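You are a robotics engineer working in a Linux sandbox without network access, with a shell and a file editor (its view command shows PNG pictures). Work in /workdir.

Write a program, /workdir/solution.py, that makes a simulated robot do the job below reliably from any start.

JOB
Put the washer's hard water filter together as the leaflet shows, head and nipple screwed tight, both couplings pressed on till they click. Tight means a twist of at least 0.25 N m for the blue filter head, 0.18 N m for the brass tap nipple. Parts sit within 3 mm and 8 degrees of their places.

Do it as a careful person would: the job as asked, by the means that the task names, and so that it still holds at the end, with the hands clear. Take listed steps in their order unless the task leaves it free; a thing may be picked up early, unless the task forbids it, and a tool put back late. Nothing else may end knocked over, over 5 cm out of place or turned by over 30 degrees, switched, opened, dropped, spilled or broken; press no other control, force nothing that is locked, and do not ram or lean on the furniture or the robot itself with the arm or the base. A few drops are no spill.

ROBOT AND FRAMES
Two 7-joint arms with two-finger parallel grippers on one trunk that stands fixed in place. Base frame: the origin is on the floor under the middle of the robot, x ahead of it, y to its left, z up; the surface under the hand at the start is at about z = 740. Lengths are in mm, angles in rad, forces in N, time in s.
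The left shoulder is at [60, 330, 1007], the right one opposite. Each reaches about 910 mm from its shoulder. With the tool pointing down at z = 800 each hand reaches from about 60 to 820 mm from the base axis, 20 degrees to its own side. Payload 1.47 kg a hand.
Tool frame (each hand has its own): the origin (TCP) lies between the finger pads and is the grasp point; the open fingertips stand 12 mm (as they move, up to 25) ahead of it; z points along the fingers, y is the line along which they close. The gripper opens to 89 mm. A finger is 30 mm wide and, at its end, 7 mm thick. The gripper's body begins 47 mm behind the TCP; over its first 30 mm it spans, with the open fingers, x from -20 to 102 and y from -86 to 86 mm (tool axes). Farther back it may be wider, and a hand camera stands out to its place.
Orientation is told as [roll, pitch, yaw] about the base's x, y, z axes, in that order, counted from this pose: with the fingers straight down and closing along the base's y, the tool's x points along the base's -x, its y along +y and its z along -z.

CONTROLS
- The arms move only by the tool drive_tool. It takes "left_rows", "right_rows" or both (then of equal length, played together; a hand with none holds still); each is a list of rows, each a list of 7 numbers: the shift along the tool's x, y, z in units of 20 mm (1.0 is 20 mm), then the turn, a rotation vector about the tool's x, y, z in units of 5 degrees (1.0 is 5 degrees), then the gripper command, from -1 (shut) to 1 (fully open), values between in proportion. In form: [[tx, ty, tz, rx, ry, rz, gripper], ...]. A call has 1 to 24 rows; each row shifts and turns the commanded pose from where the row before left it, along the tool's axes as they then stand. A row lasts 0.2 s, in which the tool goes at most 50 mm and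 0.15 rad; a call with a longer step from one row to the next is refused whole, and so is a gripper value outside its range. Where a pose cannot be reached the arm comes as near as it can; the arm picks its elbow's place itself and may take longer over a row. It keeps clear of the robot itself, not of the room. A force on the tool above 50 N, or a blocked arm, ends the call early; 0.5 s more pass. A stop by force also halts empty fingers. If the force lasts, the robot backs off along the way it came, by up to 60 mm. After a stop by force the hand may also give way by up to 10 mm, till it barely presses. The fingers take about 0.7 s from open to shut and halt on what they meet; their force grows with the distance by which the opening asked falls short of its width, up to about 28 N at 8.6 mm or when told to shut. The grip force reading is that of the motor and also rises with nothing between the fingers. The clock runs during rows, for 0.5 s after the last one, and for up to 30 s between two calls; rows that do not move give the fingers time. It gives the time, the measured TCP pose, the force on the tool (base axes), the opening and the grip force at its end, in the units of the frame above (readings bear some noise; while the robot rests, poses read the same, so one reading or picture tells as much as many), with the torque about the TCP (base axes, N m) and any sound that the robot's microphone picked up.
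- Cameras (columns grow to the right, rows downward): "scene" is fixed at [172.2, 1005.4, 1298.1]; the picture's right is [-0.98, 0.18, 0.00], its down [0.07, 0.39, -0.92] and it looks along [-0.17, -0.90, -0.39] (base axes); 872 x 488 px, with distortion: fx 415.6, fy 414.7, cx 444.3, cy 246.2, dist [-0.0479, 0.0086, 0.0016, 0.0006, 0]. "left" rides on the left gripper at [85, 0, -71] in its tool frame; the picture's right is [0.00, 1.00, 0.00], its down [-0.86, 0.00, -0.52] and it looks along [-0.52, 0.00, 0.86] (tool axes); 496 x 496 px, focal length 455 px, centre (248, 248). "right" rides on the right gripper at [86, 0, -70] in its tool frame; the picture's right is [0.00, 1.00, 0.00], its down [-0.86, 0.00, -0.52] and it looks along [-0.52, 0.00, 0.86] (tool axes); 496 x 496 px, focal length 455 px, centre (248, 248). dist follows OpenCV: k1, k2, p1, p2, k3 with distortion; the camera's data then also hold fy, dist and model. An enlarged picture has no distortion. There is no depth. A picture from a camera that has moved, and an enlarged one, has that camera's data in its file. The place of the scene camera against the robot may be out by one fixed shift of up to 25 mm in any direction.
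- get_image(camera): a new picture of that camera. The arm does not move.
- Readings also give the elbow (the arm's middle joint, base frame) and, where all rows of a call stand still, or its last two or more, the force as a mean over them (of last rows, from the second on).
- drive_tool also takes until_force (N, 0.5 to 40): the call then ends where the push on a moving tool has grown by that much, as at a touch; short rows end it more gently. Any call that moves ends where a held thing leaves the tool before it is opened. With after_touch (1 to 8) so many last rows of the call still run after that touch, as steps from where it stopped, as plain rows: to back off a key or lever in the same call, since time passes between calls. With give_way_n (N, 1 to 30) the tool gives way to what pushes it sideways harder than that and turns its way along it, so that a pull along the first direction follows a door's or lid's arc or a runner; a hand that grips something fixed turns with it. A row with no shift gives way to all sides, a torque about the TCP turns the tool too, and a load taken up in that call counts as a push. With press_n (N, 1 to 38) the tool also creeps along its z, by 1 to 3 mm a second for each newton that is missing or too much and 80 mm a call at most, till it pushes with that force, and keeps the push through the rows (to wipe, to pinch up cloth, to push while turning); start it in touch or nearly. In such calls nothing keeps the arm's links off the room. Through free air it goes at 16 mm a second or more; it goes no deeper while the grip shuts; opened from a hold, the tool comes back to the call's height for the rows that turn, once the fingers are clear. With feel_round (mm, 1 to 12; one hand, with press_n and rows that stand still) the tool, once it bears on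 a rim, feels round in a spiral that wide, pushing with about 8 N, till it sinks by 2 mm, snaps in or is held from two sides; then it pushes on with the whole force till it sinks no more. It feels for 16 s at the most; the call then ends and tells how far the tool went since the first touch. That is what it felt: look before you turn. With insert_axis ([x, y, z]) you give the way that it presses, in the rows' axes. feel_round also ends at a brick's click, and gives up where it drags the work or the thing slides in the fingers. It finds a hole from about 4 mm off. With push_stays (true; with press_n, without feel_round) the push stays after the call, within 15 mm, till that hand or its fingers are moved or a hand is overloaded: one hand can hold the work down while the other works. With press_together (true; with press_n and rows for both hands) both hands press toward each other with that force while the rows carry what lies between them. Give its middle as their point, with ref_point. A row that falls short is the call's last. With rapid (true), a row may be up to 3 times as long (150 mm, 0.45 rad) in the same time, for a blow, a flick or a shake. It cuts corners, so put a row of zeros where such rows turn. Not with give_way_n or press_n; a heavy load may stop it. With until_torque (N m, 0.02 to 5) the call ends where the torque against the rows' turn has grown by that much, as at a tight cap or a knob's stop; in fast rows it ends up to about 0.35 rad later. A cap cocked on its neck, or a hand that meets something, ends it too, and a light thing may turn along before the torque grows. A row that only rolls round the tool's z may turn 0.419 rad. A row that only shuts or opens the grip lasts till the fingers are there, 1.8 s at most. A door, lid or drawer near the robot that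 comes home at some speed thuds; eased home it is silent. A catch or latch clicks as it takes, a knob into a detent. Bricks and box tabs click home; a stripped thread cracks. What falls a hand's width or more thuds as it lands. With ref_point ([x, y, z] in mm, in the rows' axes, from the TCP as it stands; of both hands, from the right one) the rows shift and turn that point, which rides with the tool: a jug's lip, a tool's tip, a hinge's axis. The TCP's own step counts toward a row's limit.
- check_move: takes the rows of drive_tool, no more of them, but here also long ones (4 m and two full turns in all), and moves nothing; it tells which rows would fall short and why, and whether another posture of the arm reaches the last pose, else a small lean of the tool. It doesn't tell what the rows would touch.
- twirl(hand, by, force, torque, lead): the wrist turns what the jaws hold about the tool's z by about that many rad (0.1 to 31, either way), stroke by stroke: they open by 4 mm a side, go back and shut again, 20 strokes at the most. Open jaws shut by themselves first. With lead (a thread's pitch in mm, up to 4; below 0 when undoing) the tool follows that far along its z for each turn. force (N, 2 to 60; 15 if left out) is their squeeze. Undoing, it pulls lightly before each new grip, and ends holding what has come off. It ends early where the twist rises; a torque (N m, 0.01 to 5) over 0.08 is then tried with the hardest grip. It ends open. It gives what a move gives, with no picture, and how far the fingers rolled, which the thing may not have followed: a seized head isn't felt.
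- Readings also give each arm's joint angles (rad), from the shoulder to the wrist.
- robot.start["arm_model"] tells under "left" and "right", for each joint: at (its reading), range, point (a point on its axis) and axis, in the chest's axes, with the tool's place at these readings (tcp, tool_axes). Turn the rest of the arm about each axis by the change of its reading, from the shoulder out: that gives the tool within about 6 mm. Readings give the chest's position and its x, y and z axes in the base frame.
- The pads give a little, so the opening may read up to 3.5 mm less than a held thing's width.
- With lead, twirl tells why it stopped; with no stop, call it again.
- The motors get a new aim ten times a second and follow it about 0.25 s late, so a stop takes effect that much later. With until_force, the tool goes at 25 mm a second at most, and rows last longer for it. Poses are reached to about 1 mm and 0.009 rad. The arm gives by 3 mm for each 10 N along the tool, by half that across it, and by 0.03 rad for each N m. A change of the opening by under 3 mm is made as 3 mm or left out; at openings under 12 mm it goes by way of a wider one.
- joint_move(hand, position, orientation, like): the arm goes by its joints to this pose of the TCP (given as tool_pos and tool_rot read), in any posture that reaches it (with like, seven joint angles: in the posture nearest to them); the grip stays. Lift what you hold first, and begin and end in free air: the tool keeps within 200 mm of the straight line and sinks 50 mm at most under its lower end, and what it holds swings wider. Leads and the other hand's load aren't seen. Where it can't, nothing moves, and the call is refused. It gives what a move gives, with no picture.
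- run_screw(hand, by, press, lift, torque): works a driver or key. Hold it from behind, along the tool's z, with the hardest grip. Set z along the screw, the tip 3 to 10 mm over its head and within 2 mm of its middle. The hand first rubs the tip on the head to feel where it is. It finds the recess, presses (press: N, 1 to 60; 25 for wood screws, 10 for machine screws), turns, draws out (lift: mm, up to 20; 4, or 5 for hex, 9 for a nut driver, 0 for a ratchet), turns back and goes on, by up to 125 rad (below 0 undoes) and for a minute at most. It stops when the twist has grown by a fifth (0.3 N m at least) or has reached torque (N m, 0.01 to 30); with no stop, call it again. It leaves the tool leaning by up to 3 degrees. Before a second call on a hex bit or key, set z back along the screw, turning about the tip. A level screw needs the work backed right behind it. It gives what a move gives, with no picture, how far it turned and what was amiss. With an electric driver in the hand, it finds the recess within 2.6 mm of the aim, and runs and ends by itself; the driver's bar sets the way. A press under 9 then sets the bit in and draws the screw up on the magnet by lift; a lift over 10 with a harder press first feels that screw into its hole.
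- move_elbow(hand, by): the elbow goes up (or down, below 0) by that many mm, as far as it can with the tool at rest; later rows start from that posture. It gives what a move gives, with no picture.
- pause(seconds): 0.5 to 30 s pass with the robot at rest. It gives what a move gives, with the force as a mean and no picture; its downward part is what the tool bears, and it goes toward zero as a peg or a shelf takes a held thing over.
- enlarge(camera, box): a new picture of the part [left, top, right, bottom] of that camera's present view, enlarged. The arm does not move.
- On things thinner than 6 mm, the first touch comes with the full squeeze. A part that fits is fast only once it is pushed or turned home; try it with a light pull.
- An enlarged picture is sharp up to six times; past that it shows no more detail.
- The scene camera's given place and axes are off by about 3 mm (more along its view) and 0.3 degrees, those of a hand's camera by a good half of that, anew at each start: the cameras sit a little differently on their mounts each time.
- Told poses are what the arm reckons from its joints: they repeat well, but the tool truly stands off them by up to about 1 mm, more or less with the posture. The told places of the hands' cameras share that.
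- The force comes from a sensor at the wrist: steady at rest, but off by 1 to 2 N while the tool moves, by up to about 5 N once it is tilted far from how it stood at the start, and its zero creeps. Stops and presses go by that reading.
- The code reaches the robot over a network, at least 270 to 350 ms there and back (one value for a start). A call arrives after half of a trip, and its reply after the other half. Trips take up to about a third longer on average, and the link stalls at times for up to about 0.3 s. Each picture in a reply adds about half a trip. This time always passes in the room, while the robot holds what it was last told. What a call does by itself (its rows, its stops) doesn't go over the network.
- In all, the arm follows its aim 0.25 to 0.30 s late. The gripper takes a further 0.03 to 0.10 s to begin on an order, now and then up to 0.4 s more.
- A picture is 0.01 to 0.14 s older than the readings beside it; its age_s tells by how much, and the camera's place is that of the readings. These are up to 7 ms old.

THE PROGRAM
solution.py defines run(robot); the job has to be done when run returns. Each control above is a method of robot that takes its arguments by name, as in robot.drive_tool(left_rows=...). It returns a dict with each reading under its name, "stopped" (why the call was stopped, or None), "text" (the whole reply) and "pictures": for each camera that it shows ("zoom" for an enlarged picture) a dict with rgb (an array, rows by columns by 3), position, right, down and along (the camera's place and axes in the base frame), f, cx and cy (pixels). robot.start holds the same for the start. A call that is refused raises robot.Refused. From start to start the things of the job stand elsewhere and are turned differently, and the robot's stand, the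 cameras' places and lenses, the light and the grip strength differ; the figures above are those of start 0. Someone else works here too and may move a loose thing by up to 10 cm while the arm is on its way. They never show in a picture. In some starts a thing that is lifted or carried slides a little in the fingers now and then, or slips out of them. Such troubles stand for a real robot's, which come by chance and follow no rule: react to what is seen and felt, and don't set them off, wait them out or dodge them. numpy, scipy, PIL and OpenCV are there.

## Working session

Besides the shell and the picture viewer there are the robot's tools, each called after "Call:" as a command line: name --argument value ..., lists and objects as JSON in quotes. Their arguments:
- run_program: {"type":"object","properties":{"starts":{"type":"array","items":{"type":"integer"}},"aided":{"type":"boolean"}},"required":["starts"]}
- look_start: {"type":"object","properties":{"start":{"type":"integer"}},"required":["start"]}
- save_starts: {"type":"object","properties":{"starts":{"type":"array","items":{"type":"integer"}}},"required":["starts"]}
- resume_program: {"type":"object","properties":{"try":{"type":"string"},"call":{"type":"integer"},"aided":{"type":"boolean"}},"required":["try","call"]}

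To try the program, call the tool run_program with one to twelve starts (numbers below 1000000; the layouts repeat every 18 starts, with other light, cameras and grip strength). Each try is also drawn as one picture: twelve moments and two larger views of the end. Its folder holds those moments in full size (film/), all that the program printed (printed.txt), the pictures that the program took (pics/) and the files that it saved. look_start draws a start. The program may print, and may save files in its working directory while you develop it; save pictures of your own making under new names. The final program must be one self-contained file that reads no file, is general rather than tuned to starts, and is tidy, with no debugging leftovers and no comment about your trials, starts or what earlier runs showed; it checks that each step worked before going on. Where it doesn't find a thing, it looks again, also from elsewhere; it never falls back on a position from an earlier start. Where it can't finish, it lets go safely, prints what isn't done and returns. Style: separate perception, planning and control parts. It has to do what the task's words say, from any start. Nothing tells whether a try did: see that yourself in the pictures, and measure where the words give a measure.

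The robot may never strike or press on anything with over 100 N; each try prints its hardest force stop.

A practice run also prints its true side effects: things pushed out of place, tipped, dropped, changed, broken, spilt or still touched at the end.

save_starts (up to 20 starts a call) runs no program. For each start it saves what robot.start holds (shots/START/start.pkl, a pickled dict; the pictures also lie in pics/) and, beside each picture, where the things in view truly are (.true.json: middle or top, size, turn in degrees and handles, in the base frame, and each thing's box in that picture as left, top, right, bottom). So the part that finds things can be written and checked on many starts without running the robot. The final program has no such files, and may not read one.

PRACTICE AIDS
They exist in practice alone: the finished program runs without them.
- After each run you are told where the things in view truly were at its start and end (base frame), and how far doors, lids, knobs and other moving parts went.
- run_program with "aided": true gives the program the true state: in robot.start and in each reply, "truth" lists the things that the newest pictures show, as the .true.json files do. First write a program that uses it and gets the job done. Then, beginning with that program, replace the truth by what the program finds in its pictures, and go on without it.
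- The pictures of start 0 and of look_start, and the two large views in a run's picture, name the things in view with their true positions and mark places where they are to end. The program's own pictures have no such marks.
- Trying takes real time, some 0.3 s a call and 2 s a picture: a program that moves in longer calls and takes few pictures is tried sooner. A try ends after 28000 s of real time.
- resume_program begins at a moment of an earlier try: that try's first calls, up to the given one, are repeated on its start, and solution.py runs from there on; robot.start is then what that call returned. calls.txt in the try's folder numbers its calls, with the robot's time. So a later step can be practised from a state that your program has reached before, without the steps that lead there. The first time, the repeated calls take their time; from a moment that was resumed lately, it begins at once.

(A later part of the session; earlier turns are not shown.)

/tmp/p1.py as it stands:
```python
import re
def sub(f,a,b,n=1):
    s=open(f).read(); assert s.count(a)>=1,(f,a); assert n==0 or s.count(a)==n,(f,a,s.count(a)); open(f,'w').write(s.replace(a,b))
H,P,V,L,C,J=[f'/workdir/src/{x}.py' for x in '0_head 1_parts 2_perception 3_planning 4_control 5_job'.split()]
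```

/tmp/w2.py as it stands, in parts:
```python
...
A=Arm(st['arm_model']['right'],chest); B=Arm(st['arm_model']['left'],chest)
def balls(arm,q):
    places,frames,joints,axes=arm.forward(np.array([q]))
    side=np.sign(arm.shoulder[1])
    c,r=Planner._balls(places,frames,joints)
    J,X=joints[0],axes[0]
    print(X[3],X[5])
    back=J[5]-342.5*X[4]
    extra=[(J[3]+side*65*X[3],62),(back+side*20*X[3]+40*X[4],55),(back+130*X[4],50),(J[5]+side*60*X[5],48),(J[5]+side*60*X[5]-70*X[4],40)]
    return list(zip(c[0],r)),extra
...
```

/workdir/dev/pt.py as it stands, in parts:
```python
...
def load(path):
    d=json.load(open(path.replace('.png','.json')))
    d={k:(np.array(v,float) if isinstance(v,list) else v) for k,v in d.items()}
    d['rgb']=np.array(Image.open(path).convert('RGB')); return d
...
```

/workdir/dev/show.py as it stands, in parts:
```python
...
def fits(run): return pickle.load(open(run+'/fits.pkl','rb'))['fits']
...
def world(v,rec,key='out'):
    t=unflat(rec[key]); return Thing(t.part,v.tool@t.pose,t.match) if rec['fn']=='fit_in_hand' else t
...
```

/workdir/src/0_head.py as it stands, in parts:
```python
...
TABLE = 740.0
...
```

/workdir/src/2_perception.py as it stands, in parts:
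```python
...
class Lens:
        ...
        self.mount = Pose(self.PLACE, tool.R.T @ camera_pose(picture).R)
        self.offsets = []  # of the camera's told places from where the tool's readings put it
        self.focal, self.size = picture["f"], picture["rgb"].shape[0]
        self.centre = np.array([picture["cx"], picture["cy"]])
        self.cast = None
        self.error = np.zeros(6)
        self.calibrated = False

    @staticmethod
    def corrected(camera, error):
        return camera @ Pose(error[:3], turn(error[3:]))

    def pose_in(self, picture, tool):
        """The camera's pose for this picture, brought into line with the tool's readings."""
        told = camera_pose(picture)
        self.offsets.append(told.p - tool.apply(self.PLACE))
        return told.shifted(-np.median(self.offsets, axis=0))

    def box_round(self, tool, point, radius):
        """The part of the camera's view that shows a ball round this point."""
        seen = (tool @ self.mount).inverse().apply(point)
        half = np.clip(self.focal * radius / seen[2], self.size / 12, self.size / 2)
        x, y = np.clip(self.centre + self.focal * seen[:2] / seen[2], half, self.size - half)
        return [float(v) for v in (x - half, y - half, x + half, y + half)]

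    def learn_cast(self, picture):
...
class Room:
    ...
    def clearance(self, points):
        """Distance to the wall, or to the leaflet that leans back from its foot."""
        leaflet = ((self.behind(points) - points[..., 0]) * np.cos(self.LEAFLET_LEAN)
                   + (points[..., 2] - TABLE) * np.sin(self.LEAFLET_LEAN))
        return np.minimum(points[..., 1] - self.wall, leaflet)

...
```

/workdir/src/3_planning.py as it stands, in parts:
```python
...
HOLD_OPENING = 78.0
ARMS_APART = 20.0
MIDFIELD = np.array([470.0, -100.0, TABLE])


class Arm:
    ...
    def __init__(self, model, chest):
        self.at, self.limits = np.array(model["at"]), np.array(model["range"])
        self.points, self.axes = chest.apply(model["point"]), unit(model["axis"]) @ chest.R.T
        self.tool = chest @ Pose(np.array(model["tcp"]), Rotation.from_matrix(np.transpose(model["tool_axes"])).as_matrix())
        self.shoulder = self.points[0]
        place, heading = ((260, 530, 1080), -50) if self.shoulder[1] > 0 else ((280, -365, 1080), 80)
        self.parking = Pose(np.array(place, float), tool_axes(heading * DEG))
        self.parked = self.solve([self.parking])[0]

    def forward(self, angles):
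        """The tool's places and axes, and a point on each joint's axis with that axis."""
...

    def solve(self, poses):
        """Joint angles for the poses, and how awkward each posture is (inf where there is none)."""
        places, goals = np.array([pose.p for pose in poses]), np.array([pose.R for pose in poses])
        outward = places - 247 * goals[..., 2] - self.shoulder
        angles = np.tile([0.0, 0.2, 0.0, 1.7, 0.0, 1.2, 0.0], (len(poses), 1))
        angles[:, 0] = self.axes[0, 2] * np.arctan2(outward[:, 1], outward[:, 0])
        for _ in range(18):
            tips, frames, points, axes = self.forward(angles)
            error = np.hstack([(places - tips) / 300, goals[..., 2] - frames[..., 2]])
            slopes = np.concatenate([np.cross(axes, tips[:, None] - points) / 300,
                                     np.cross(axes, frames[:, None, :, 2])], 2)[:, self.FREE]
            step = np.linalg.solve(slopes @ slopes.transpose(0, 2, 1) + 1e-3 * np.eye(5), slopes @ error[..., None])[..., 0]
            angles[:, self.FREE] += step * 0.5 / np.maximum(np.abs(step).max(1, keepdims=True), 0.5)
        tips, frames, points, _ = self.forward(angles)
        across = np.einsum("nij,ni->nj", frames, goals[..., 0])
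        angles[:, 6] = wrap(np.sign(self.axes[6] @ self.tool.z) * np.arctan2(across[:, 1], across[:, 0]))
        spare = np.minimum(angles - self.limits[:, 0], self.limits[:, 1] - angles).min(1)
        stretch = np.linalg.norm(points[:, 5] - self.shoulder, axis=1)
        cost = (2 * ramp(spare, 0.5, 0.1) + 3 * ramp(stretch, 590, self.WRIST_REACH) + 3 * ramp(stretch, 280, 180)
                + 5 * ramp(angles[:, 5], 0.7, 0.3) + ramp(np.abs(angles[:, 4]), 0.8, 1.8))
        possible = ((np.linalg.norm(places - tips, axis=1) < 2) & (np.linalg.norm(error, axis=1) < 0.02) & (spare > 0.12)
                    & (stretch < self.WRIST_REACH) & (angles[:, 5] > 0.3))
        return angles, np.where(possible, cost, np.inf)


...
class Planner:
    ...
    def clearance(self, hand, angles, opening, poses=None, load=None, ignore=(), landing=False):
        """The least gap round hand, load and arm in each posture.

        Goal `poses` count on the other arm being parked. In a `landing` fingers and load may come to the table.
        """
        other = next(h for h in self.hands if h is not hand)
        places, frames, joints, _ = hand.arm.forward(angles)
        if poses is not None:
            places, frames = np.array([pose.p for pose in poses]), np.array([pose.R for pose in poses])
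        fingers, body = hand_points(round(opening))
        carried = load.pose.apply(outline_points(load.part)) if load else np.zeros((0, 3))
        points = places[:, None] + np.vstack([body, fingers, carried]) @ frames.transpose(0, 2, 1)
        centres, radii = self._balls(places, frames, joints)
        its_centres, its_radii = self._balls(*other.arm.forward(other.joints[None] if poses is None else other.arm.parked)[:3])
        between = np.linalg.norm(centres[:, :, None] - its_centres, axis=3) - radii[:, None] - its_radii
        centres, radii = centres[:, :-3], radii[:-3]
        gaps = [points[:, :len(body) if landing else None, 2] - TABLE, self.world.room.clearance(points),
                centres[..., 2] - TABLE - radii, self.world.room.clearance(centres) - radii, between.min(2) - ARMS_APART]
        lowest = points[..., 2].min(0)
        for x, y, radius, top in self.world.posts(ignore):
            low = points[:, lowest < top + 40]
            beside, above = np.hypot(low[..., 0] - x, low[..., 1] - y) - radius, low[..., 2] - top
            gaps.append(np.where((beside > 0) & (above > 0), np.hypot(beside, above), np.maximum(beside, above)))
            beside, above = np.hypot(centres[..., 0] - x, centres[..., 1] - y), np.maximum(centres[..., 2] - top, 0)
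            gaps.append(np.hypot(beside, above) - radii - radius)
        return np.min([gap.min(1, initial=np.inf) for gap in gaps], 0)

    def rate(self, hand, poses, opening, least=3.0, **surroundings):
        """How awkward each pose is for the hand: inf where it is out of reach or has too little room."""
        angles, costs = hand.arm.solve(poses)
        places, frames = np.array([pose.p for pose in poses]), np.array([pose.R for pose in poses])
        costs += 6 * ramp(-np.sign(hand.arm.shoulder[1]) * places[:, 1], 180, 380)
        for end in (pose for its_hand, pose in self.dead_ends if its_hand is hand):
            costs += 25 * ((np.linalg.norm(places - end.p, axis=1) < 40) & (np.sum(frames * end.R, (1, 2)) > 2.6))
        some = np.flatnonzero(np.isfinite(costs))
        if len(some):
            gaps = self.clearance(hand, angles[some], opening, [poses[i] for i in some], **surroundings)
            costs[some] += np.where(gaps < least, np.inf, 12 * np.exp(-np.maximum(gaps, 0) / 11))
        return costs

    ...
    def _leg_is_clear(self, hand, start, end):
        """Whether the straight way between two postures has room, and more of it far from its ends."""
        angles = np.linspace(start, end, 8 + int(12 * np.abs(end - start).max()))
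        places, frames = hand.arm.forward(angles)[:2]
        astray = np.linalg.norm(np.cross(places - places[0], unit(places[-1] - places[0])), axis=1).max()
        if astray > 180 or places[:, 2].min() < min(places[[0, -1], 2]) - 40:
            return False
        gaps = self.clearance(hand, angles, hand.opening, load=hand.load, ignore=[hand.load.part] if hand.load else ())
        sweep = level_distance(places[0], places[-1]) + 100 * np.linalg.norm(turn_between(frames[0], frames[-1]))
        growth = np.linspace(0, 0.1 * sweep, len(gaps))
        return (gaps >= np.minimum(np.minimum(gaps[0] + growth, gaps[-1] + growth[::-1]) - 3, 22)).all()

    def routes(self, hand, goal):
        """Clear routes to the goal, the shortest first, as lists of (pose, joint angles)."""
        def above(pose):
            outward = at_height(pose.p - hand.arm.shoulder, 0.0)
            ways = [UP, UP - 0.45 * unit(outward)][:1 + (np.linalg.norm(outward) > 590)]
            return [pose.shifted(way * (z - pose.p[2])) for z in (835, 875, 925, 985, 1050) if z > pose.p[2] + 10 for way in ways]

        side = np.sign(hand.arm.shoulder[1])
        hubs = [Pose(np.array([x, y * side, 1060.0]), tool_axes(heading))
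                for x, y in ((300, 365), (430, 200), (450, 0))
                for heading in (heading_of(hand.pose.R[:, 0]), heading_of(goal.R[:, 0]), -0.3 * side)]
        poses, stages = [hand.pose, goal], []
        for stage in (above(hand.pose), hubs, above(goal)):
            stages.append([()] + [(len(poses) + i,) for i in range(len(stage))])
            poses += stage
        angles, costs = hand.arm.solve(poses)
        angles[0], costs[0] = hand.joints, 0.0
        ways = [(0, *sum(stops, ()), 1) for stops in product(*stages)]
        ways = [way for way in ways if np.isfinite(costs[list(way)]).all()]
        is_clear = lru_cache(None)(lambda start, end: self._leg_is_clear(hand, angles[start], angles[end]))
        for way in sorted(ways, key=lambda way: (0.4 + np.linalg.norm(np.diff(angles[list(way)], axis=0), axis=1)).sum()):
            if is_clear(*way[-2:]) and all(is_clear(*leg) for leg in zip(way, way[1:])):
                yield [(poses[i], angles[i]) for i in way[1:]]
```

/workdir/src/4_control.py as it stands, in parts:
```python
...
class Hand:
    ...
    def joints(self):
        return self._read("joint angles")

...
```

View /tmp/a.png

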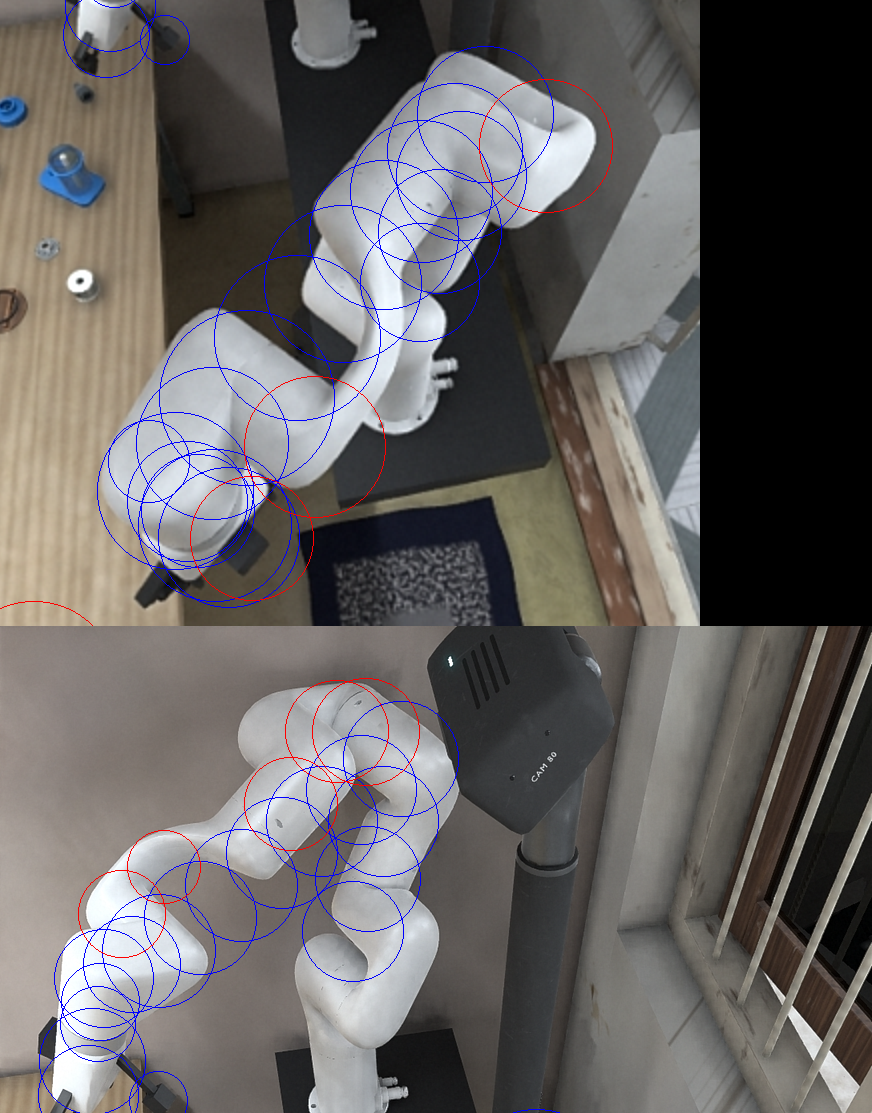

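```bash
cd /workdir; cat > /tmp/e.py <<'E'
exec(open('/tmp/p1.py').read())
sub(L,'''    @staticmethod
    def _balls(places, frames, joints):
        """Centres and radii of balls that contain an arm; the last three contain its hand."""
        chain = [joints[:, 0], joints[:, 3], joints[:, 5], places - 247 * frames[..., 2], places - 170 * frames[..., 2]]
        centres = [start + k * (end - start) for start, end, count in zip(chain, chain[1:], (4, 6, 2, 2))
                   for k in np.arange(1, count + 1) / count]
        centres += [places + frames @ point for point in ([0, 0, -100], [0, 0, -30], [85, 0, -85])]
        return np.stack(centres, 1), np.repeat([65.0, 62.0, 52.0, 42.0, 62.0, 35.0], (4, 6, 2, 2, 2, 1))

''','')
sub(L,'''    def solve(self, poses):''','''    def balls(self, angles):
        """Centres and radii of balls that contain the arm, whose forearm bulges outward; the last three contain its hand."""
        places, frames, points, axes = self.forward(angles)
        elbow, wrist = points[:, 3], points[:, 5]
        back = -axes[:, 4] * np.sign(np.sum(axes[:, 4] * (wrist - elbow), 1, keepdims=True))
        elbow_out, wrist_out = self.side * axes[:, 3], self.side * axes[:, 5]
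        balls = [(self.shoulder + k * (elbow - self.shoulder), 60) for k in (0.25, 0.5, 0.75, 1.0)]
        balls += [(elbow + 62 * elbow_out, 60), (wrist + 272 * back + 60 * elbow_out, 55)]
        balls += [(wrist + k * back, 50) for k in (270, 210, 150)]
        balls += [(wrist + 70 * back + 50 * wrist_out, 40), (wrist + 50 * wrist_out, 48), (wrist, 58)]
        balls += [(places + frames @ point, radius) for *point, radius in (
            (0, 0, -300, 52), (0, 0, -247, 52), (0, 0, -208, 42), (0, 0, -170, 42), (0, 0, -100, 62), (0, 0, -30, 62), (85, 0, -85, 35))]
        centres, radii = zip(*balls)
        return np.stack(centres, 1), np.array(radii, float)

    def solve(self, poses):''')
sub(L,'''        self.shoulder = self.points[0]
''','''        self.shoulder = self.points[0]
        self.side = np.sign(self.shoulder[1])  # 1 for the left arm, -1 for the right
''')
sub(L,'if self.shoulder[1] > 0 else','if self.side > 0 else')
sub(L,'places, frames, joints, _ = hand.arm.forward(angles)\n        if poses','places, frames = hand.arm.forward(angles)[:2]\n        if poses')
sub(L,'centres, radii = self._balls(places, frames, joints)','centres, radii = hand.arm.balls(angles)')
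sub(L,'self._balls(*other.arm.forward(other.joints[None] if poses is None else other.arm.parked)[:3])','other.arm.balls(other.joints[None] if poses is None else other.arm.parked)')
sub(L,'-np.sign(hand.arm.shoulder[1]) * places','-hand.arm.side * places')
sub(L,'side = np.sign(hand.arm.shoulder[1])\n','side = hand.arm.side\n')
E
python3 /tmp/e.py; python3 - <<'E'
s=open('/tmp/w2.py').read()
i=s.index('def balls'); j=s.index('out=[]')
s=s[:i]+'''def balls(arm,q):
    c,r=arm.balls(np.array([q])); print(c[0,:,1]-r); return list(zip(c[0],r)),[]
'''+s[j:]
open('/tmp/w2.py','w').write(s)
E
python3 /tmp/w2.py
```

```text
[-399.65 -409.19 -418.73 -428.27 -482.96 -428.47 -369.75 -346.06 -322.36 -318.6  -298.96 -271.13 -209.42 -216.36 -211.48 -216.45 -245.63 -254.8  -183.26]
[245.21 220.53 195.85 171.16 214.99 271.65 235.65 278.02 320.39 422.22 463.64 418.3  478.02 478.02 488.02 488.02 468.02 468.02 429.9 ]
[-399.65 -409.19 -418.73 -428.27 -482.96 -428.47 -369.75 -346.06 -322.36 -318.6  -298.96 -271.13 -209.42 -216.36 -211.48 -216.45 -245.63 -254.8  -183.26]
[245.21 220.53 195.85 171.16 214.99 271.65 235.65 278.02 320.39 422.22 463.64 418.3  478.02 478.02 488.02 488.02 468.02 468.02 429.9 ]
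```

View /tmp/a.png

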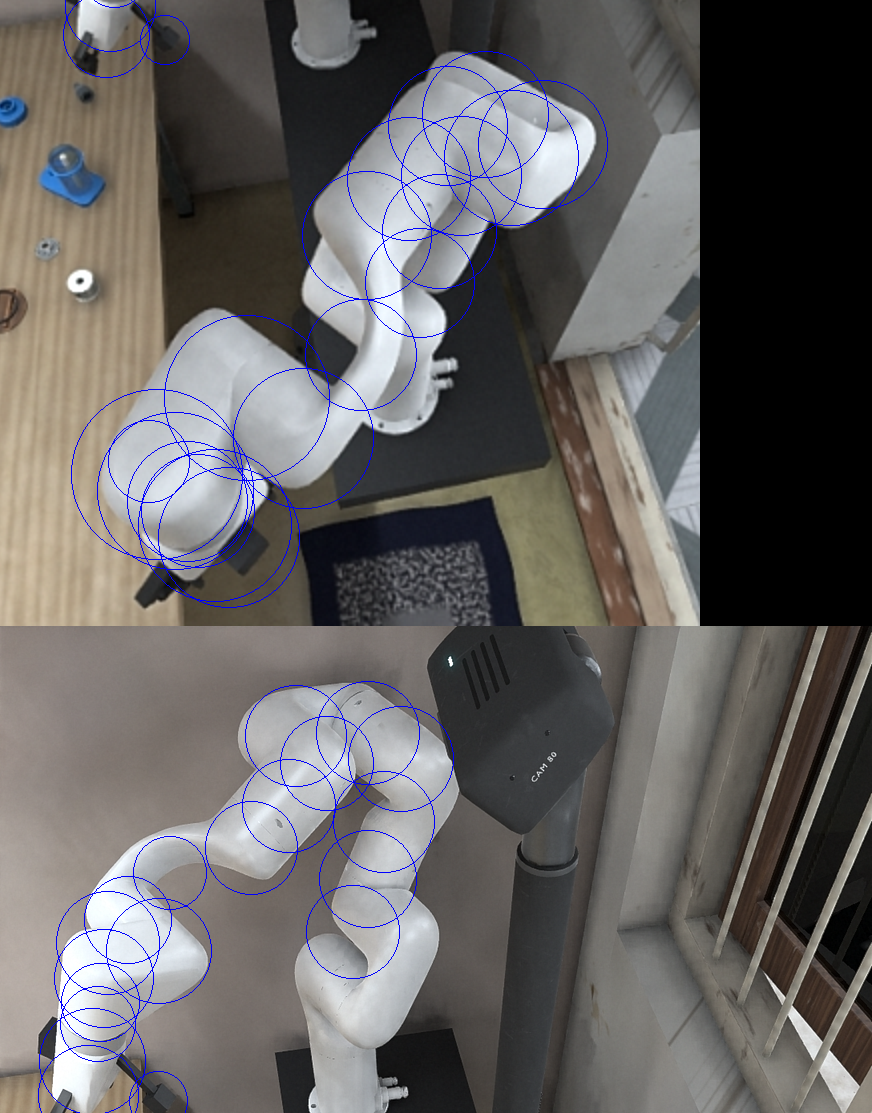

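```bash
cd /workdir; sed -i 's/(elbow + 62 \* elbow_out, 60)/(elbow + 72 * elbow_out, 66)/' src/3_planning.py; python3 - <<'E'
import pickle,glob
R=pickle.load(open('dev/rooms.pkl','rb'))
for d in sorted(glob.glob('runs/02[49]_start*')):
    try: r=pickle.load(open(d+'/fits.pkl','rb'))['room']
    except Exception as e: continue
    l=int(d.split('start')[1])%18; R.setdefault(l,r); print(l,r[:2],end='; ')
pickle.dump(R,open('dev/rooms.pkl','wb'))
E
(python3 dev/fake.py "range(0,18,2)" > /tmp/f0 2>&1 & python3 dev/fake.py "range(1,18,2)" > /tmp/f1 2>&1; wait); cat /tmp/f0 /tmp/f1 | cut -c1-330
```

```text
13 (277.5, -542.5); 14 (277.5, -492.5); 15 (327.5, -497.5); 16 (232.5, -492.5); 17 (277.5, -492.5); 0 (277.5, -592.5); 1 (282.5, -492.5); 2 (332.5, -492.5); 3 (277.5, -492.5); 4 (427.5, -592.5); 5 (432.5, -497.5); 6 (377.5, -542.5); 7 (332.5, -492.5); 8 (377.5, -497.5); 9 (282.5, -492.5); 10 (327.5, -487.5); 11 (232.5, -542.5); 12 (332.5, -592.5); 0 (277.5, -592.5); 2 (327.5, -497.5); Traceback (most recent call last):
  File "/workdir/dev/fake.py", line 74, in <module>
    if all(n in truth(l) for n in TN): dry(l,int(sys.argv[2]) if len(sys.argv)>2 else 0,jitter=float(sys.argv[3]) if len(sys.argv)>3 else 0)
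                                       ~~~^^^^^^^^^^^^^^^^^^^^^^^^^^^^^^^^^^^^^^^^^^^^^^^^^^^^^^^^^^^^^^^^^^^^^^^^^^^^^^^^^^^^^^^^^^^^^^^^^^
  File "/workdir/dev/fake.py", line 69, in dry
    b=W.things[BOWL]
      ~~~~~~~~^^^^^^
KeyError: Part(name='filter bowl', shape=<__main__.BowlShape object at 0x7f239c85f8c0>, key_paint=0, width=55.0, tips=74.0, girth=0.0, lies_at=(), reversible=False)
Traceback (most recent call last):
  File "/workdir/dev/fake.py", line 74, in <module>
    if all(n in truth(l) for n in TN): dry(l,int(sys.argv[2]) if len(sys.argv)>2 else 0,jitter=float(sys.argv[3]) if len(sys.argv)>3 else 0)
                                       ~~~^^^^^^^^^^^^^^^^^^^^^^^^^^^^^^^^^^^^^^^^^^^^^^^^^^^^^^^^^^^^^^^^^^^^^^^^^^^^^^^^^^^^^^^^^^^^^^^^^^
  File "/workdir/dev/fake.py", line 69, in dry
    b=W.things[BOWL]
      ~~~~~~~~^^^^^^
KeyError: Part(name='filter bowl', shape=<__main__.BowlShape object at 0x7f809901f8c0>, key_paint=0, width=55.0, tips=74.0, girth=0.0, lies_at=(), reversible=False)
```

```bash
cd /workdir; cat > /tmp/e.py <<'E'
exec(open('/tmp/p1.py').read())
sub(L,'''        gaps = [points[:, :len(body) if landing else None, 2] - TABLE, self.world.room.clearance(points),
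                centres[..., 2] - TABLE - radii, self.world.room.clearance(centres) - radii, between.min(2) - ARMS_APART]
''','''        gaps = [points[:, :len(body) if landing else None, 2] - TABLE, self.world.room.clearance(points),
                centres[..., 2] - TABLE - radii, between.min(2) - ARMS_APART,
                ARM_GAP_WORTH * (self.world.room.clearance(centres) - radii)]
''')
sub(L,'''ARMS_APART = 20.0
''','''ARMS_APART = 20.0
ARM_GAP_WORTH = 4.0  # the elbow is always near the wall, so a small gap there counts as much as a wide one at the hand
''')
E
python3 /tmp/e.py
(python3 dev/fake.py "range(0,18,2)" > /tmp/f0 2>&1 & python3 dev/fake.py "range(1,18,2)" > /tmp/f1 2>&1; wait); cat /tmp/f0 /tmp/f1 | cut -c1-330
```

```text
0 OK  16s jm86 st[500.  40.]75 bowl:r0/5 stee:l0/0 whit:r0/4 gree:l6/6 oran:r0/2 seal:l0/0 head:r0/0 scre:r0/1 tap:r35/4 tap:r0/2 yell:r30/4 yell:r0/3 grey:r45/16 grey:r12/14 
2 OK  15s jm81 st[440. 120.]75 bowl:r0/5 stee:r0/1 whit:r0/1 gree:r0/1 oran:l0/0 seal:l0/0 head:r0/0 scre:l0/0 tap:l35/5 tap:l0/0 yell:r35/4 yell:r0/2 grey:r50/5 grey:l12/13 
4 OK  16s jm84 st[540.  60.]75 bowl:r0/7 stee:r0/0 whit:r0/2 gree:r0/0 oran:r0/2 seal:r0/0 head:r0/3 scre:r0/0 tap:r20/5 tap:r45/3 tap:r0/0 yell:l0/3 yell:l30/4 yell:l0/0 grey:r50/5 grey:l18/18 
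6 OK  16s jm87 st[480.  40.]75 bowl:r0/5 stee:l0/1 whit:r0/0 gree:l0/1 oran:l0/0 seal:l0/3 head:r0/0 scre:l0/1 tap:r30/3 tap:r0/1 yell:r0/3 yell:r30/3 yell:r0/0 grey:r50/12 grey:r12/13 
8 OK  16s jm91 st[ 500. -120.]75 bowl:l0/5 stee:r0/0 whit:r0/0 gree:r0/2 oran:r0/0 seal:l0/0 head:r0/0 scre:r0/2 tap:r20/5 tap:r30/3 tap:r0/0 yell:r10/2 yell:r30/4 yell:r0/0 grey:r55/8 grey:r12/11 
10 OK  16s jm99 st[ 440. -140.]75 bowl:l0/9 stee:r0/0 whit:l0/1 gree:l0/2 oran:l0/0 seal:r0/0 head:r0/0 scre:r0/0 tap:r20/5 tap:r30/2 tap:r0/0 yell:r30/5 yell:r0/0 grey:r21/13 grey:r30/3 grey:r12/11 
12 OK  15s jm85 st[440. 140.]75 bowl:r0/6 stee:l0/0 whit:r0/0 gree:l0/1 oran:r0/1 seal:l0/0 head:r0/3 scre:r6/5 tap:r30/3 tap:r0/1 yell:r30/4 yell:r0/1 grey:r50/5 grey:l12/13 
14 OK  13s jm84 st[440.  80.]75 bowl:l0/4 stee:r0/4 whit:l0/2 gree:l0/1 oran:l0/0 seal:l0/0 head:r0/0 scre:r0/1 tap:l30/3 tap:l0/0 yell:r35/4 yell:r0/2 grey:l55/6 grey:l12/13 
16 OK  14s jm87 st[340. 180.]75 bowl:r0/6 stee:l6/4 whit:r0/1 gree:l0/3 oran:l0/1 seal:r0/0 head:l0/2 scre:r12/6 tap:r55/6 tap:l0/0 yell:r35/4 yell:r0/3 grey:r50/5 grey:l18/14 
1 OK  10s jm88 st[440. -40.]75 bowl:l0/3 stee:r0/0 whit:l0/2 gree:r6/5 oran:r0/0 seal:l0/0 head:l0/1 scre:r0/0 tap:l0/4 tap:l30/2 tap:l0/1 yell:r30/6 yell:r0/2 grey:r55/6 grey:r12/11 
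3 OK  10s jm86 st[360.  20.]75 bowl:r0/8 stee:r0/3 whit:r0/0 gree:r0/1 oran:l0/1 seal:l0/0 head:l0/2 scre:r0/3 tap:r30/2 tap:r0/1 yell:r25/7 yell:r0/2 grey:r60/8 grey:r12/11 
5 OK  9s jm87 st[520.  20.]75 bowl:r0/7 stee:l0/0 whit:l0/2 gree:l0/1 oran:l0/0 seal:r10/8 head:r0/1 scre:r0/4 tap:r30/3 tap:r0/0 yell:r10/3 yell:r30/4 yell:r0/0 grey:r55/12 grey:r12/14 
7 OK  9s jm91 st[440. -60.]75 bowl:r0/5 stee:l0/1 whit:l0/0 gree:r0/1 oran:r0/0 seal:l0/4 head:r0/0 scre:l0/4 tap:r30/5 tap:r30/3 tap:r0/0 yell:r30/4 yell:r0/1 grey:r50/12 grey:r12/11 
9 OK  15s jm84 st[380. 180.]75 bowl:r0/8 stee:r0/2 whit:l0/1 gree:r0/3 oran:l0/0 seal:l0/0 head:r0/0 scre:r0/1 tap:r25/4 tap:l0/1 yell:l30/6 yell:l0/0 grey:r50/5 grey:l12/13 
11 OK  13s jm86 st[440.  40.]75 bowl:r0/7 stee:l12/10 whit:r0/1 gree:l0/1 oran:l0/0 seal:l0/0 head:r0/2 scre:r12/7 tap:r35/4 tap:r0/3 yell:r30/4 yell:l0/0 grey:r35/4 grey:r12/12 
13 OK  11s jm81 st[400. 120.]75 bowl:r0/5 stee:l0/0 whit:r0/0 gree:r0/3 oran:r12/6 seal:l0/0 head:l0/1 scre:r0/1 tap:r35/3 tap:r0/3 yell:r10/6 yell:r35/4 yell:r0/1 grey:r60/8 grey:r12/15 
15 OK  13s jm81 st[440.  80.]75 bowl:r0/4 stee:l0/1 whit:l0/1 gree:l0/2 oran:r0/0 seal:l0/0 head:l0/1 scre:r0/3 tap:r30/2 tap:r0/1 yell:r25/6 yell:r0/1 grey:r60/7 grey:r12/13 
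17 OK  13s jm87 st[440. -40.]75 bowl:l0/3 stee:l0/2 whit:r0/0 gree:r0/0 oran:r0/1 seal:l0/0 head:r6/5 scre:r0/1 tap:r30/4 tap:r0/3 yell:r30/12 yell:r0/1 grey:r10/4 grey:r30/3 grey:r12/11 
```

```bash
cd /workdir; cat dev/lg.sh; W=220 dev/lg.sh 029_start40 395 450
```

```text
#!/bin/bash
# lg.sh run from to
awk -v a=$2 -v b=$3 '$1>=a && $1<=b' /workdir/runs/$1/log.txt | sed -E 's/ T \[[^]]*\]//; s/stopped in row ([0-9]+) \([a-z]+ hand\): the (force|torque)[^|]*/STOP\1 /; s/^ *([0-9]+) +[0-9.]+ +/\1 /; s/ moved \[[^]]*\]//; s/  +/ /g' | cut -c1-${W:-170}
395 fit_in_hand p103 grey coupling m0.59 at [ 516.7 -141.1 779.8] tilt 98.4 h140 err [-0.3 -0.1 -0.2] true tilt 100
395 SET_DOWN right grey coupling@[ 600. -220. 765.5] t14 h120
396 R joint [608.8, -233.8, 875.4] h-60 l35 dq0.02 F [-0.2, -0.4, -0.3] o 26.1 
397 R joint [608.4, -234.6, 804.8] h-60 l35 dq0.02 F [-0.4, -0.7, -0.2] o 26.1 
398 R rows13 g15 f3.5 [608.4, -234.1, 777.1] h-60 l35 F [-0.7, -0.8, 0.3] o 26.1 stopped in row 11 
399 R rows1 g44 [608.4, -234.1, 777.0] h-60 l35 F [-0.7, -0.8, 0.0] o 44.4 
400 R rows7 g44 [629.5, -271.7, 838.4] h-60 l35 F [-0.5, -0.6, -0.4] o 44.4 
400 TAKE left grey coupling cost 18.1
401 L rows1 g40 [260.2, 530.2, 1079.8] h-50 l0 F [0.3, 0.7, 0.0] o 40.3 
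402 R joint [280.0, -364.4, 1080.4] h80 l0 dq0.04 F [-0.9, -0.4, -0.6] o 44.4 
403 L joint [429.7, 199.9, 1059.5] h-17 l0 dq0.01 F [0.4, 0.9, -0.1] o 40.3 
404 L joint [594.7, -195.5, 856.0] h105 l18 dq0.01 F [0.3, 0.8, -0.1] o 40.3 
405 recheck p104 grey coupling m0.65 at [ 608.9 -229.6 763. ] tilt 0.0 h0 err [-0.1 0.4 0. ] true tilt 0
406 L rows1 g40 [602.2, -204.8, 844.4] h105 l18 F [0.1, 1.1, 0.8] o 40.3 
407 L rows10 g40 f5 [606.9, -222.3, 784.7] h105 l18 F [0.1, 0.7, -0.1] o 40.3 
408 L rows1 g11 [606.9, -222.3, 784.5] h105 l18 F [0.0, 0.8, 0.0] o 22.3 
409 L rows3 g11 [606.7, -222.1, 812.9] h105 l18 F [0.2, 0.8, -0.1] o 22.3 
409 SEAT left grey coupling
410 L joint [532.7, 120.2, 984.9] h78 l18 dq0.02 F [0.3, 0.6, -0.2] o 22.3 
411 L joint [532.3, 121.1, 874.7] h78 l18 dq0.04 F [0.2, 0.7, -0.1] o 22.3 
412 recheck p105 filter bowl m0.54 at [519. 59. 791.] tilt 0.0 h77 err [-0.9 0.6 0. ] true tilt 0 yaw 78.0
413 fit_landmark p106 spigot m0.65 at [531.5 113.9 760. ] tilt 0.0 h77 err [-0. 0.7 0. ] true tilt 0 yaw 78.0
414 fit_in_hand p107 grey coupling m0.46 at [530.6 113.2 853.1] tilt 0.2 h-27 err [-0.4 0.2 0.1] true tilt 0
415 L rows6 g11 f6 [533.1, 122.2, 817.3] h78 l18 F [0.1, 0.8, -0.1] o 22.3 
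416 L rows1 g11 [533.3, 122.2, 817.5] h78 l18 F [0.2, 0.8, -0.1] o 22.3 
417 L rows10 g11 f12 [534.0, 121.9, 808.4] h78 l18 F [0.2, 0.5, 4.4] o 22.3 
418 L rows24 g11 f38 [535.3, 121.8, 796.0] h77 l19 F [-12.6, 4.5, 33.4] o 22.3 heard: snap
419 L rows1 g11 f38 [535.7, 121.6, 794.5] h77 l19 F [-11.2, 4.4, 32.7] o 22.3 
420 L rows1 g11 [535.5, 122.4, 794.7] h77 l19 F [-0.1, -0.8, 0.6] o 22.3 
421 L rows1 g34 [536.0, 122.8, 794.6] h77 l19 F [0.1, 0.6, 0.1] o 34.5 
422 L rows7 g34 [540.3, 147.2, 865.5] h77 l19 F [0.3, 0.9, -0.4] o 34.5 
422 INSPECT grey coupling
423 L rows1 g89 [540.4, 146.9, 865.4] h77 l19 F [0.4, 0.7, 0.0] o 88.4 
424 L joint [476.3, 181.8, 906.6] h117 l24 dq0.01 F [0.5, 0.5, 0.2] o 88.4 
425 recheck p108 filter bowl m0.53 at [521.2 60.4 791. ] tilt 0.0 h81 err [-0.3 0.9 0. ] true tilt 0 yaw 77.0
426 fit_height p109 grey coupling m0.35 at [531.6 114. 774.4] tilt 0.1 h77 err [-2.4 0. -0.6] true tilt 0
426 TROUBLE Trouble the grey coupling is not on its seat
426 MAKE_SAFE
427 L rows6 g89 f15 [465.7, 202.2, 957.4] h117 l24 F [0.4, 0.7, -0.2] o 88.4 
427 FIT grey coupling
428 R rows1 g89 [280.1, -364.6, 1080.0] h80 l0 F [-0.9, 0.1, -0.3] o 88.7 
429 L joint [260.4, 530.3, 1080.3] h-50 l0 dq0.05 F [0.3, 0.9, -0.1] o 88.4 
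430 R joint [543.9, -212.8, 1031.3] h165 l11 dq0.05 F [-0.7, -0.2, -0.5] o 88.7 
432 R joint [279.6, -365.1, 1080.6] h80 l0 dq0.02 F [-0.7, -0.4, -0.1] o 88.7 
433 L joint [348.7, 115.9, 1171.8] h-175 l7 dq0.01 F [0.2, 0.9, -0.1] o 88.4 
435 identify p112 grey coupling m0.50 at [538.6 115.5 763. ] tilt 0.0 h-0 err [ 4.6 1.5 -12. ] true tilt 0
435 STATION_BOWL
435 TAKE left grey coupling cost 19.8
436 L rows1 g40 [348.9, 116.7, 1172.0] h-175 l7 F [0.4, 0.8, -0.1] o 40.0 
437 L joint [430.8, 200.6, 1060.4] h-17 l0 dq0.05 F [0.1, 0.6, 0.5] o 40.0 
438 L joint [549.7, 133.6, 857.3] h60 l12 dq0.04 F [0.2, 0.9, -0.1] o 40.0 
439 recheck p113 grey coupling m0.50 at [528.7 105. 763. ] tilt 0.0 h-0 err [ -5.3 -9. -12. ] true tilt 0
439 TROUBLE Replan 
439 FIT grey coupling
439 STATION_BOWL
439 TAKE left grey coupling cost 21.7
440 L joint [536.0, 134.9, 856.7] h75 l18 dq0.04 F [0.0, 1.0, 0.0] o 40.0 
441 recheck p114 grey coupling m0.43 at [531.5 103.1 763. ] tilt 0.0 h-0 err [ -2.5 -10.9 -12. ] true tilt 0
442 L rows1 g40 [538.8, 128.6, 842.6] h75 l18 F [0.0, 0.9, 0.2] o 40.0 
443 L rows10 g40 f5 [533.9, 110.1, 785.2] h75 l18 F [0.3, 0.7, 0.1] o 40.0 
444 L rows1 g11 [533.9, 110.3, 785.1] h75 l18 F [0.3, 0.8, 0.3] o 26.7 
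444 TROUBLE Trouble the fingers missed the grey coupling
444 MAKE_SAFE
445 L rows1 g39 [533.9, 110.3, 785.1] h75 l18 F [0.3, 0.8, 0.1] o 38.9 
446 L rows6 g39 f15 [538.1, 127.2, 837.8] h75 l18 F [0.2, 0.7, -0.1] o 38.9 
446 FIT grey coupling
446 STATION_BOWL
446 TAKE left grey coupling cost 21.6
447 L joint [539.9, 133.1, 856.1] h75 l18 dq0.04 F [0.4, 0.8, -0.3] o 38.9 
448 L rows1 g40 [540.1, 132.9, 856.0] h75 l18 F [0.3, 0.7, -0.2] o 38.9 
449 recheck p115 grey coupling m0.44 at [531.5 102.7 763. ] tilt 0.0 h-0 err [ -3.5 -11.3 -12. ] true tilt 0
450 L rows1 g40 [538.9, 128.2, 842.3] h75 l18 F [0.4, 0.8, 0.2] o 38.9 
```

```bash
cd /workdir; W=200 dev/lg.sh 029_start46 325 385; cat dev/show.py
```

```text
325 R joint [580.4, -258.6, 834.8] h90 l20 dq0.00 F [-0.2, -0.3, -0.6] o 25.9 stops so far: 2
326 R joint [580.5, -258.6, 798.0] h90 l20 dq0.01 F [-0.2, -0.5, -0.8] o 25.9 stops so far: 2
327 R rows13 g15 f3.5 [580.4, -258.4, 769.4] h90 l20 F [0.3, -0.5, 0.1] o 25.9 stops so far: 2 | stopped in row 11 
328 R rows1 g44 [580.3, -258.4, 769.4] h90 l20 F [-0.1, -0.3, -0.1] o 44.5 stops so far: 2
329 R rows7 g44 [579.5, -284.5, 839.7] h90 l20 F [0.0, -0.6, -0.8] o 44.5 stops so far: 2
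329 TAKE right yellow coupling cost 3.2
330 R joint [580.2, -198.1, 835.9] h90 l30 dq0.01 F [0.0, -0.2, -0.5] o 44.5 stops so far: 2
331 recheck p93 yellow coupling m0.78 at [ 579.8 -239.4 752.1] tilt 100.4 h91 err [-0.2 0.6 0.1] true tilt 100
332 R rows1 g44 [579.6, -204.8, 823.4] h91 l30 F [-0.1, 0.4, -0.4] o 44.5 stops so far: 2
333 R rows10 g44 f5 [579.7, -234.6, 770.4] h91 l30 F [0.0, 0.2, -0.5] o 44.5 stops so far: 2
334 R rows1 g15 [579.8, -234.5, 770.5] h91 l30 F [-0.2, 0.1, -0.6] o 26.5 stops so far: 2
335 R rows3 g15 [580.0, -235.2, 798.6] h91 l30 F [-0.2, 0.0, -1.1] o 26.5 stops so far: 2
336 fit_in_hand p94 yellow coupling m0.42 at [ 580.1 -241. 780.4] tilt 99.9 h91 err [-0.9 -1. 0.4] true tilt 100
336 SET_DOWN right yellow coupling@[ 580. -240. 765.5] t14 h-90
336 REFUSED joint_move right [ 580. -222. 835.] [-0. 55.9 90. ] [ 0.5 0.7 0. 1.5 -0.8 1.5 2.4] it found no way there; nothing moved
337 R joint [579.8, -221.6, 874.7] h-90 l56 dq0.02 F [-0.5, 0.5, -1.6] o 25.9 stops so far: 2
338 R joint [580.1, -221.8, 800.4] h-90 l56 dq0.03 F [-0.2, 0.8, -1.1] o 25.9 stops so far: 2
339 R rows13 g15 f3.5 [580.5, -221.6, 771.9] h-90 l56 F [-0.5, 0.6, -0.5] o 25.9 stops so far: 2 | stopped in row 11 
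340 R rows1 g44 [580.5, -221.6, 771.8] h-90 l56 F [-0.3, 0.8, -1.0] o 44.5 stops so far: 2
341 R rows7 g44 [579.6, -160.0, 813.7] h-90 l56 F [-0.5, 0.6, -1.8] o 44.5 stops so far: 2
341 TAKE right yellow coupling cost 0.3
342 R rows1 g40 [579.7, -160.1, 813.7] h-90 l56 F [-0.2, 0.7, -1.6] o 40.3 stops so far: 2
343 R joint [579.9, -234.2, 924.2] h-105 l0 dq0.01 F [-0.1, -0.3, -0.4] o 40.3 stops so far: 2
344 R joint [580.1, -234.2, 858.3] h-105 l0 dq0.01 F [0.1, -0.2, -0.4] o 40.3 stops so far: 2
345 recheck p95 yellow coupling m0.35 at [ 579.7 -230.7 763. ] tilt 0.0 h0 err [-0.3 0.3 -0. ] true tilt 0
346 R rows1 g40 [580.2, -230.3, 843.3] h-105 l0 F [0.1, -0.4, -0.3] o 40.3 stops so far: 2
347 R rows10 g40 f5 [579.7, -230.5, 783.2] h-105 l0 F [-0.2, -0.3, -0.6] o 40.3 stops so far: 2
348 R rows1 g11 [579.6, -230.4, 783.1] h-105 l0 F [0.1, -0.3, -0.4] o 22.3 stops so far: 2
349 R rows3 g11 [579.8, -230.8, 811.9] h-105 l0 F [0.0, -0.3, -0.8] o 22.3 stops so far: 2
349 SEAT right yellow coupling
350 R joint [420.9, -136.5, 996.6] h-109 l0 dq0.03 F [-0.1, -0.1, -0.2] o 22.3 stops so far: 2
351 fit_landmark p96 tap nipple m0.69 at [ 420.8 -135.4 872. ] tilt 0.0 h55 err [-0.2 0.6 -0. ] true tilt 0
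352 fit_in_hand p97 yellow coupling m0.15 at [ 421.6 -136.8 976.2] tilt 0.1 h-4 err [-0.4 0.2 0.2] true tilt 0
352 TROUBLE Trouble the yellow coupling does not show clearly in the hand
352 MAKE_SAFE
352 SET_DOWN right yellow coupling@[ 580. -240. 763.] t0 h-30
353 R joint [580.6, -239.5, 811.3] h-135 l0 dq0.02 F [-0.4, -0.2, -1.0] o 22.3 stops so far: 2
354 R rows13 g11 f3.5 [580.6, -239.8, 783.3] h-135 l0 F [0.1, -0.6, -0.3] o 22.3 stops so far: 2 | stopped in row 10 
355 R rows1 g40 [580.5, -239.8, 783.3] h-135 l0 F [0.1, -0.5, -0.3] o 40.3 stops so far: 2
356 R rows7 g40 [580.0, -239.7, 857.9] h-135 l0 F [-0.1, -0.3, -0.6] o 40.3 stops so far: 2
356 FIT yellow coupling
356 STATION_BOWL
356 TAKE right yellow coupling cost 0.3
357 recheck p98 yellow coupling m0.31 at [ 580.6 -239.5 763. ] tilt 0.0 h-0 err [-0.4 0.5 -0. ] true tilt 0
358 R rows1 g40 [581.1, -239.5, 843.5] h-135 l0 F [-0.3, -0.4, -0.3] o 40.3 stops so far: 2
359 R rows10 g40 f5 [580.3, -239.7, 783.4] h-135 l0 F [0.1, -0.4, -0.3] o 40.3 stops so far: 2
360 R rows1 g11 [580.1, -239.7, 783.2] h-135 l0 F [-0.2, -0.4, -0.3] o 22.3 stops so far: 2
361 R rows3 g11 [580.6, -239.7, 810.9] h-135 l0 F [-0.2, -0.5, -0.8] o 22.3 stops so far: 2
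361 SEAT right yellow coupling
362 R joint [420.9, -135.4, 995.9] h-109 l0 dq0.04 F [0.0, -0.7, -0.4] o 22.3 stops so far: 2
363 fit_landmark p99 tap nipple m0.70 at [ 420.7 -135.3 872. ] tilt 0.0 h55 err [-0.3 0.7 -0. ] true tilt 0
364 fit_in_hand p100 yellow coupling m0.15 at [ 421.3 -134.8 976.1] tilt 0.3 h26 err [0.3 0.2 0.1] true tilt 1
364 TROUBLE Trouble the yellow coupling does not show clearly in the hand
364 MAKE_SAFE
364 SET_DOWN right yellow coupling@[ 580. -240. 763.] t0 h150
365 R joint [580.9, -239.9, 810.9] h15 l0 dq0.02 F [0.1, 0.0, -0.7] o 22.3 stops so far: 2
366 R rows13 g11 f3.5 [581.1, -239.8, 783.1] h15 l0 F [0.1, -0.3, 0.0] o 22.3 stops so far: 2 | stopped in row 10 
367 R rows1 g40 [581.0, -239.8, 783.1] h15 l0 F [0.0, -0.4, 0.0] o 40.3 stops so far: 2
368 R rows7 g40 [581.0, -240.0, 858.4] h15 l0 F [0.1, -0.4, -0.3] o 40.3 stops so far: 2
368 FIT yellow coupling
368 STATION_BOWL
368 TAKE right yellow coupling cost 0.3
369 R joint [580.5, -239.9, 857.9] h-135 l0 dq0.03 F [-0.2, -0.4, -0.3] o 40.3 stops so far: 2
370 recheck p101 yellow coupling m0.29 at [ 580. -239.9 763. ] tilt 0.0 h-0 err [-1. 0.1 -0. ] true tilt 0
371 R rows1 g40 [580.2, -239.4, 843.6] h-135 l0 F [0.0, -0.5, -0.1] o 40.3 stops so far: 2
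372 R rows10 g40 f5 [580.1, -239.8, 783.3] h-135 l0 F [0.0, -0.3, -0.3] o 40.3 stops so far: 2
373 R rows1 g11 [580.1, -239.8, 783.4] h-135 l0 F [0.0, -0.3, -0.2] o 22.9 stops so far: 2
374 R rows3 g11 [579.9, -240.0, 811.0] h-135 l0 F [-0.1, -0.4, -1.0] o 22.9 stops so far: 2
374 SEAT right yellow coupling
375 R joint [420.1, -135.3, 996.6] h-110 l0 dq0.04 F [0.1, -0.3, -0.2] o 22.9 stops so far: 2
376 fit_landmark p102 tap nipple m0.69 at [ 420.6 -135.6 872. ] tilt 0.0 h55 err [-0.4 0.4 -0. ] true tilt 0
377 fit_in_hand p103 yellow coupling m0.15 at [ 420.8 -135.5 976. ] tilt 0.2 h25 err [-0.2 0.5 0. ] true tilt 0
377 TROUBLE Trouble the yellow coupling does not show clearly in the hand
377 MAKE_SAFE
377 SET_DOWN right yellow coupling@[ 580. -240. 763.] t0 h0
378 R joint [580.1, -240.2, 810.9] h-135 l0 dq0.03 F [0.1, -0.3, -0.4] o 22.9 stops so far: 2
379 R rows13 g11 f3.5 [580.9, -239.6, 783.5] h-135 l0 F [0.1, -0.3, -0.2] o 22.9 stops so far: 2 | stopped in row 11 
380 R rows1 g41 [580.8, -239.6, 783.5] h-135 l0 F [0.1, -0.3, -0.2] o 41.2 stops so far: 2
381 R rows7 g41 [580.0, -239.6, 858.1] h-135 l0 F [0.2, -0.3, -0.6] o 41.2 stops so far: 2
381 FIT yellow coupling
381 STATION_BOWL
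381 TAKE right yellow coupling cost 0.3
382 recheck p104 yellow coupling m0.31 at [ 580.7 -239.7 763. ] tilt 0.0 h-0 err [-0.3 0.3 -0. ] true tilt 0
383 R rows1 g41 [580.3, -240.3, 843.3] h-135 l0 F [-0.1, -0.8, -0.3] o 41.2 stops so far: 2
384 R rows10 g41 f5 [580.1, -240.0, 783.3] h-135 l0 F [0.1, -0.2, -0.3] o 41.2 stops so far: 2
385 R rows1 g11 [580.1, -240.0, 783.4] h-135 l0 F [0.0, -0.2, -0.2] o 22.9 stops so far: 2
"""show.py run pics... [-s size] [-c cols] [-n no overlay]"""
import pickle,argparse,os
exec(open('/workdir/dev/pt.py').read())
PARTS={p.name:p for p in list(globals().values()) if isinstance(p,Part)}
def picfiles(run): return [None]+[f for f in sorted(glob.glob(f'{run}/pics/*.png')) if not os.path.basename(f).startswith('000_')]
def unflat(t): return Thing(PARTS[t[0]],Pose(t[1],t[2]),t[3])
def fits(run): return pickle.load(open(run+'/fits.pkl','rb'))['fits']
def review(run,rec,files=None):
    L=Lens.__new__(Lens); L.mount=Pose(*rec['mount']); L.cast=rec['cast']; L.error=rec['error']; L.calibrated=rec['calibrated']
    L.pose_in=lambda p,t: camera_pose(p).shifted(-rec.get('shift',np.zeros(3)))
    v=View(load((files or picfiles(run))[rec['pic']]),L,None,rec['opening'],rec['focus'])
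    for pts,m in rec['covers']: v.cover(pts,m)
    return v
def world(v,rec,key='out'):
    t=unflat(rec[key]); return Thing(t.part,v.tool@t.pose,t.match) if rec['fn']=='fit_in_hand' else t
def sheet(ims,cols,size,labels=None):
    rows=(len(ims)+cols-1)//cols; S=np.zeros((rows*size,cols*size,3),np.uint8)
    for i,im in enumerate(ims):
        im=cv2.resize(im,(size,size),interpolation=cv2.INTER_AREA)
        if labels: cv2.putText(im,labels[i],(3,13),0,.45,(255,255,0),1)
        S[i//cols*size:][:size,i%cols*size:][:,:size]=im
    Image.fromarray(S).save('/tmp/a.png')
if __name__=='__main__':
    a=argparse.ArgumentParser(); a.add_argument('run'); a.add_argument('p',nargs='+'); a.add_argument('-s',type=int,default=400); a.add_argument('-c',type=int,default=4); a.add_argument('-n',action='store_true'); a=a.parse_args()
    ims=[];labs=[]; run=a.run
    for p in a.p:
        if not p.isdigit(): run=p; continue
        run=glob.glob(f'/workdir/runs/{run}')[0] if not run.startswith('/') else run
        F=picfiles(run); r=[r for r in fits(run) if r['pic']==int(p)]
        if r:
            v=review(run,r[-1],F); ims.append(overlay(v,[] if a.n else [world(v,r[-1])])); labs.append(f"p{p} {r[-1]['out'][0]} {r[-1]['out'][3]:.2f}")
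        else: ims.append(load(F[int(p)])['rgb']); labs.append(f'p{p}')
    sheet(ims,min(a.c,len(ims)),a.s,labs)
```

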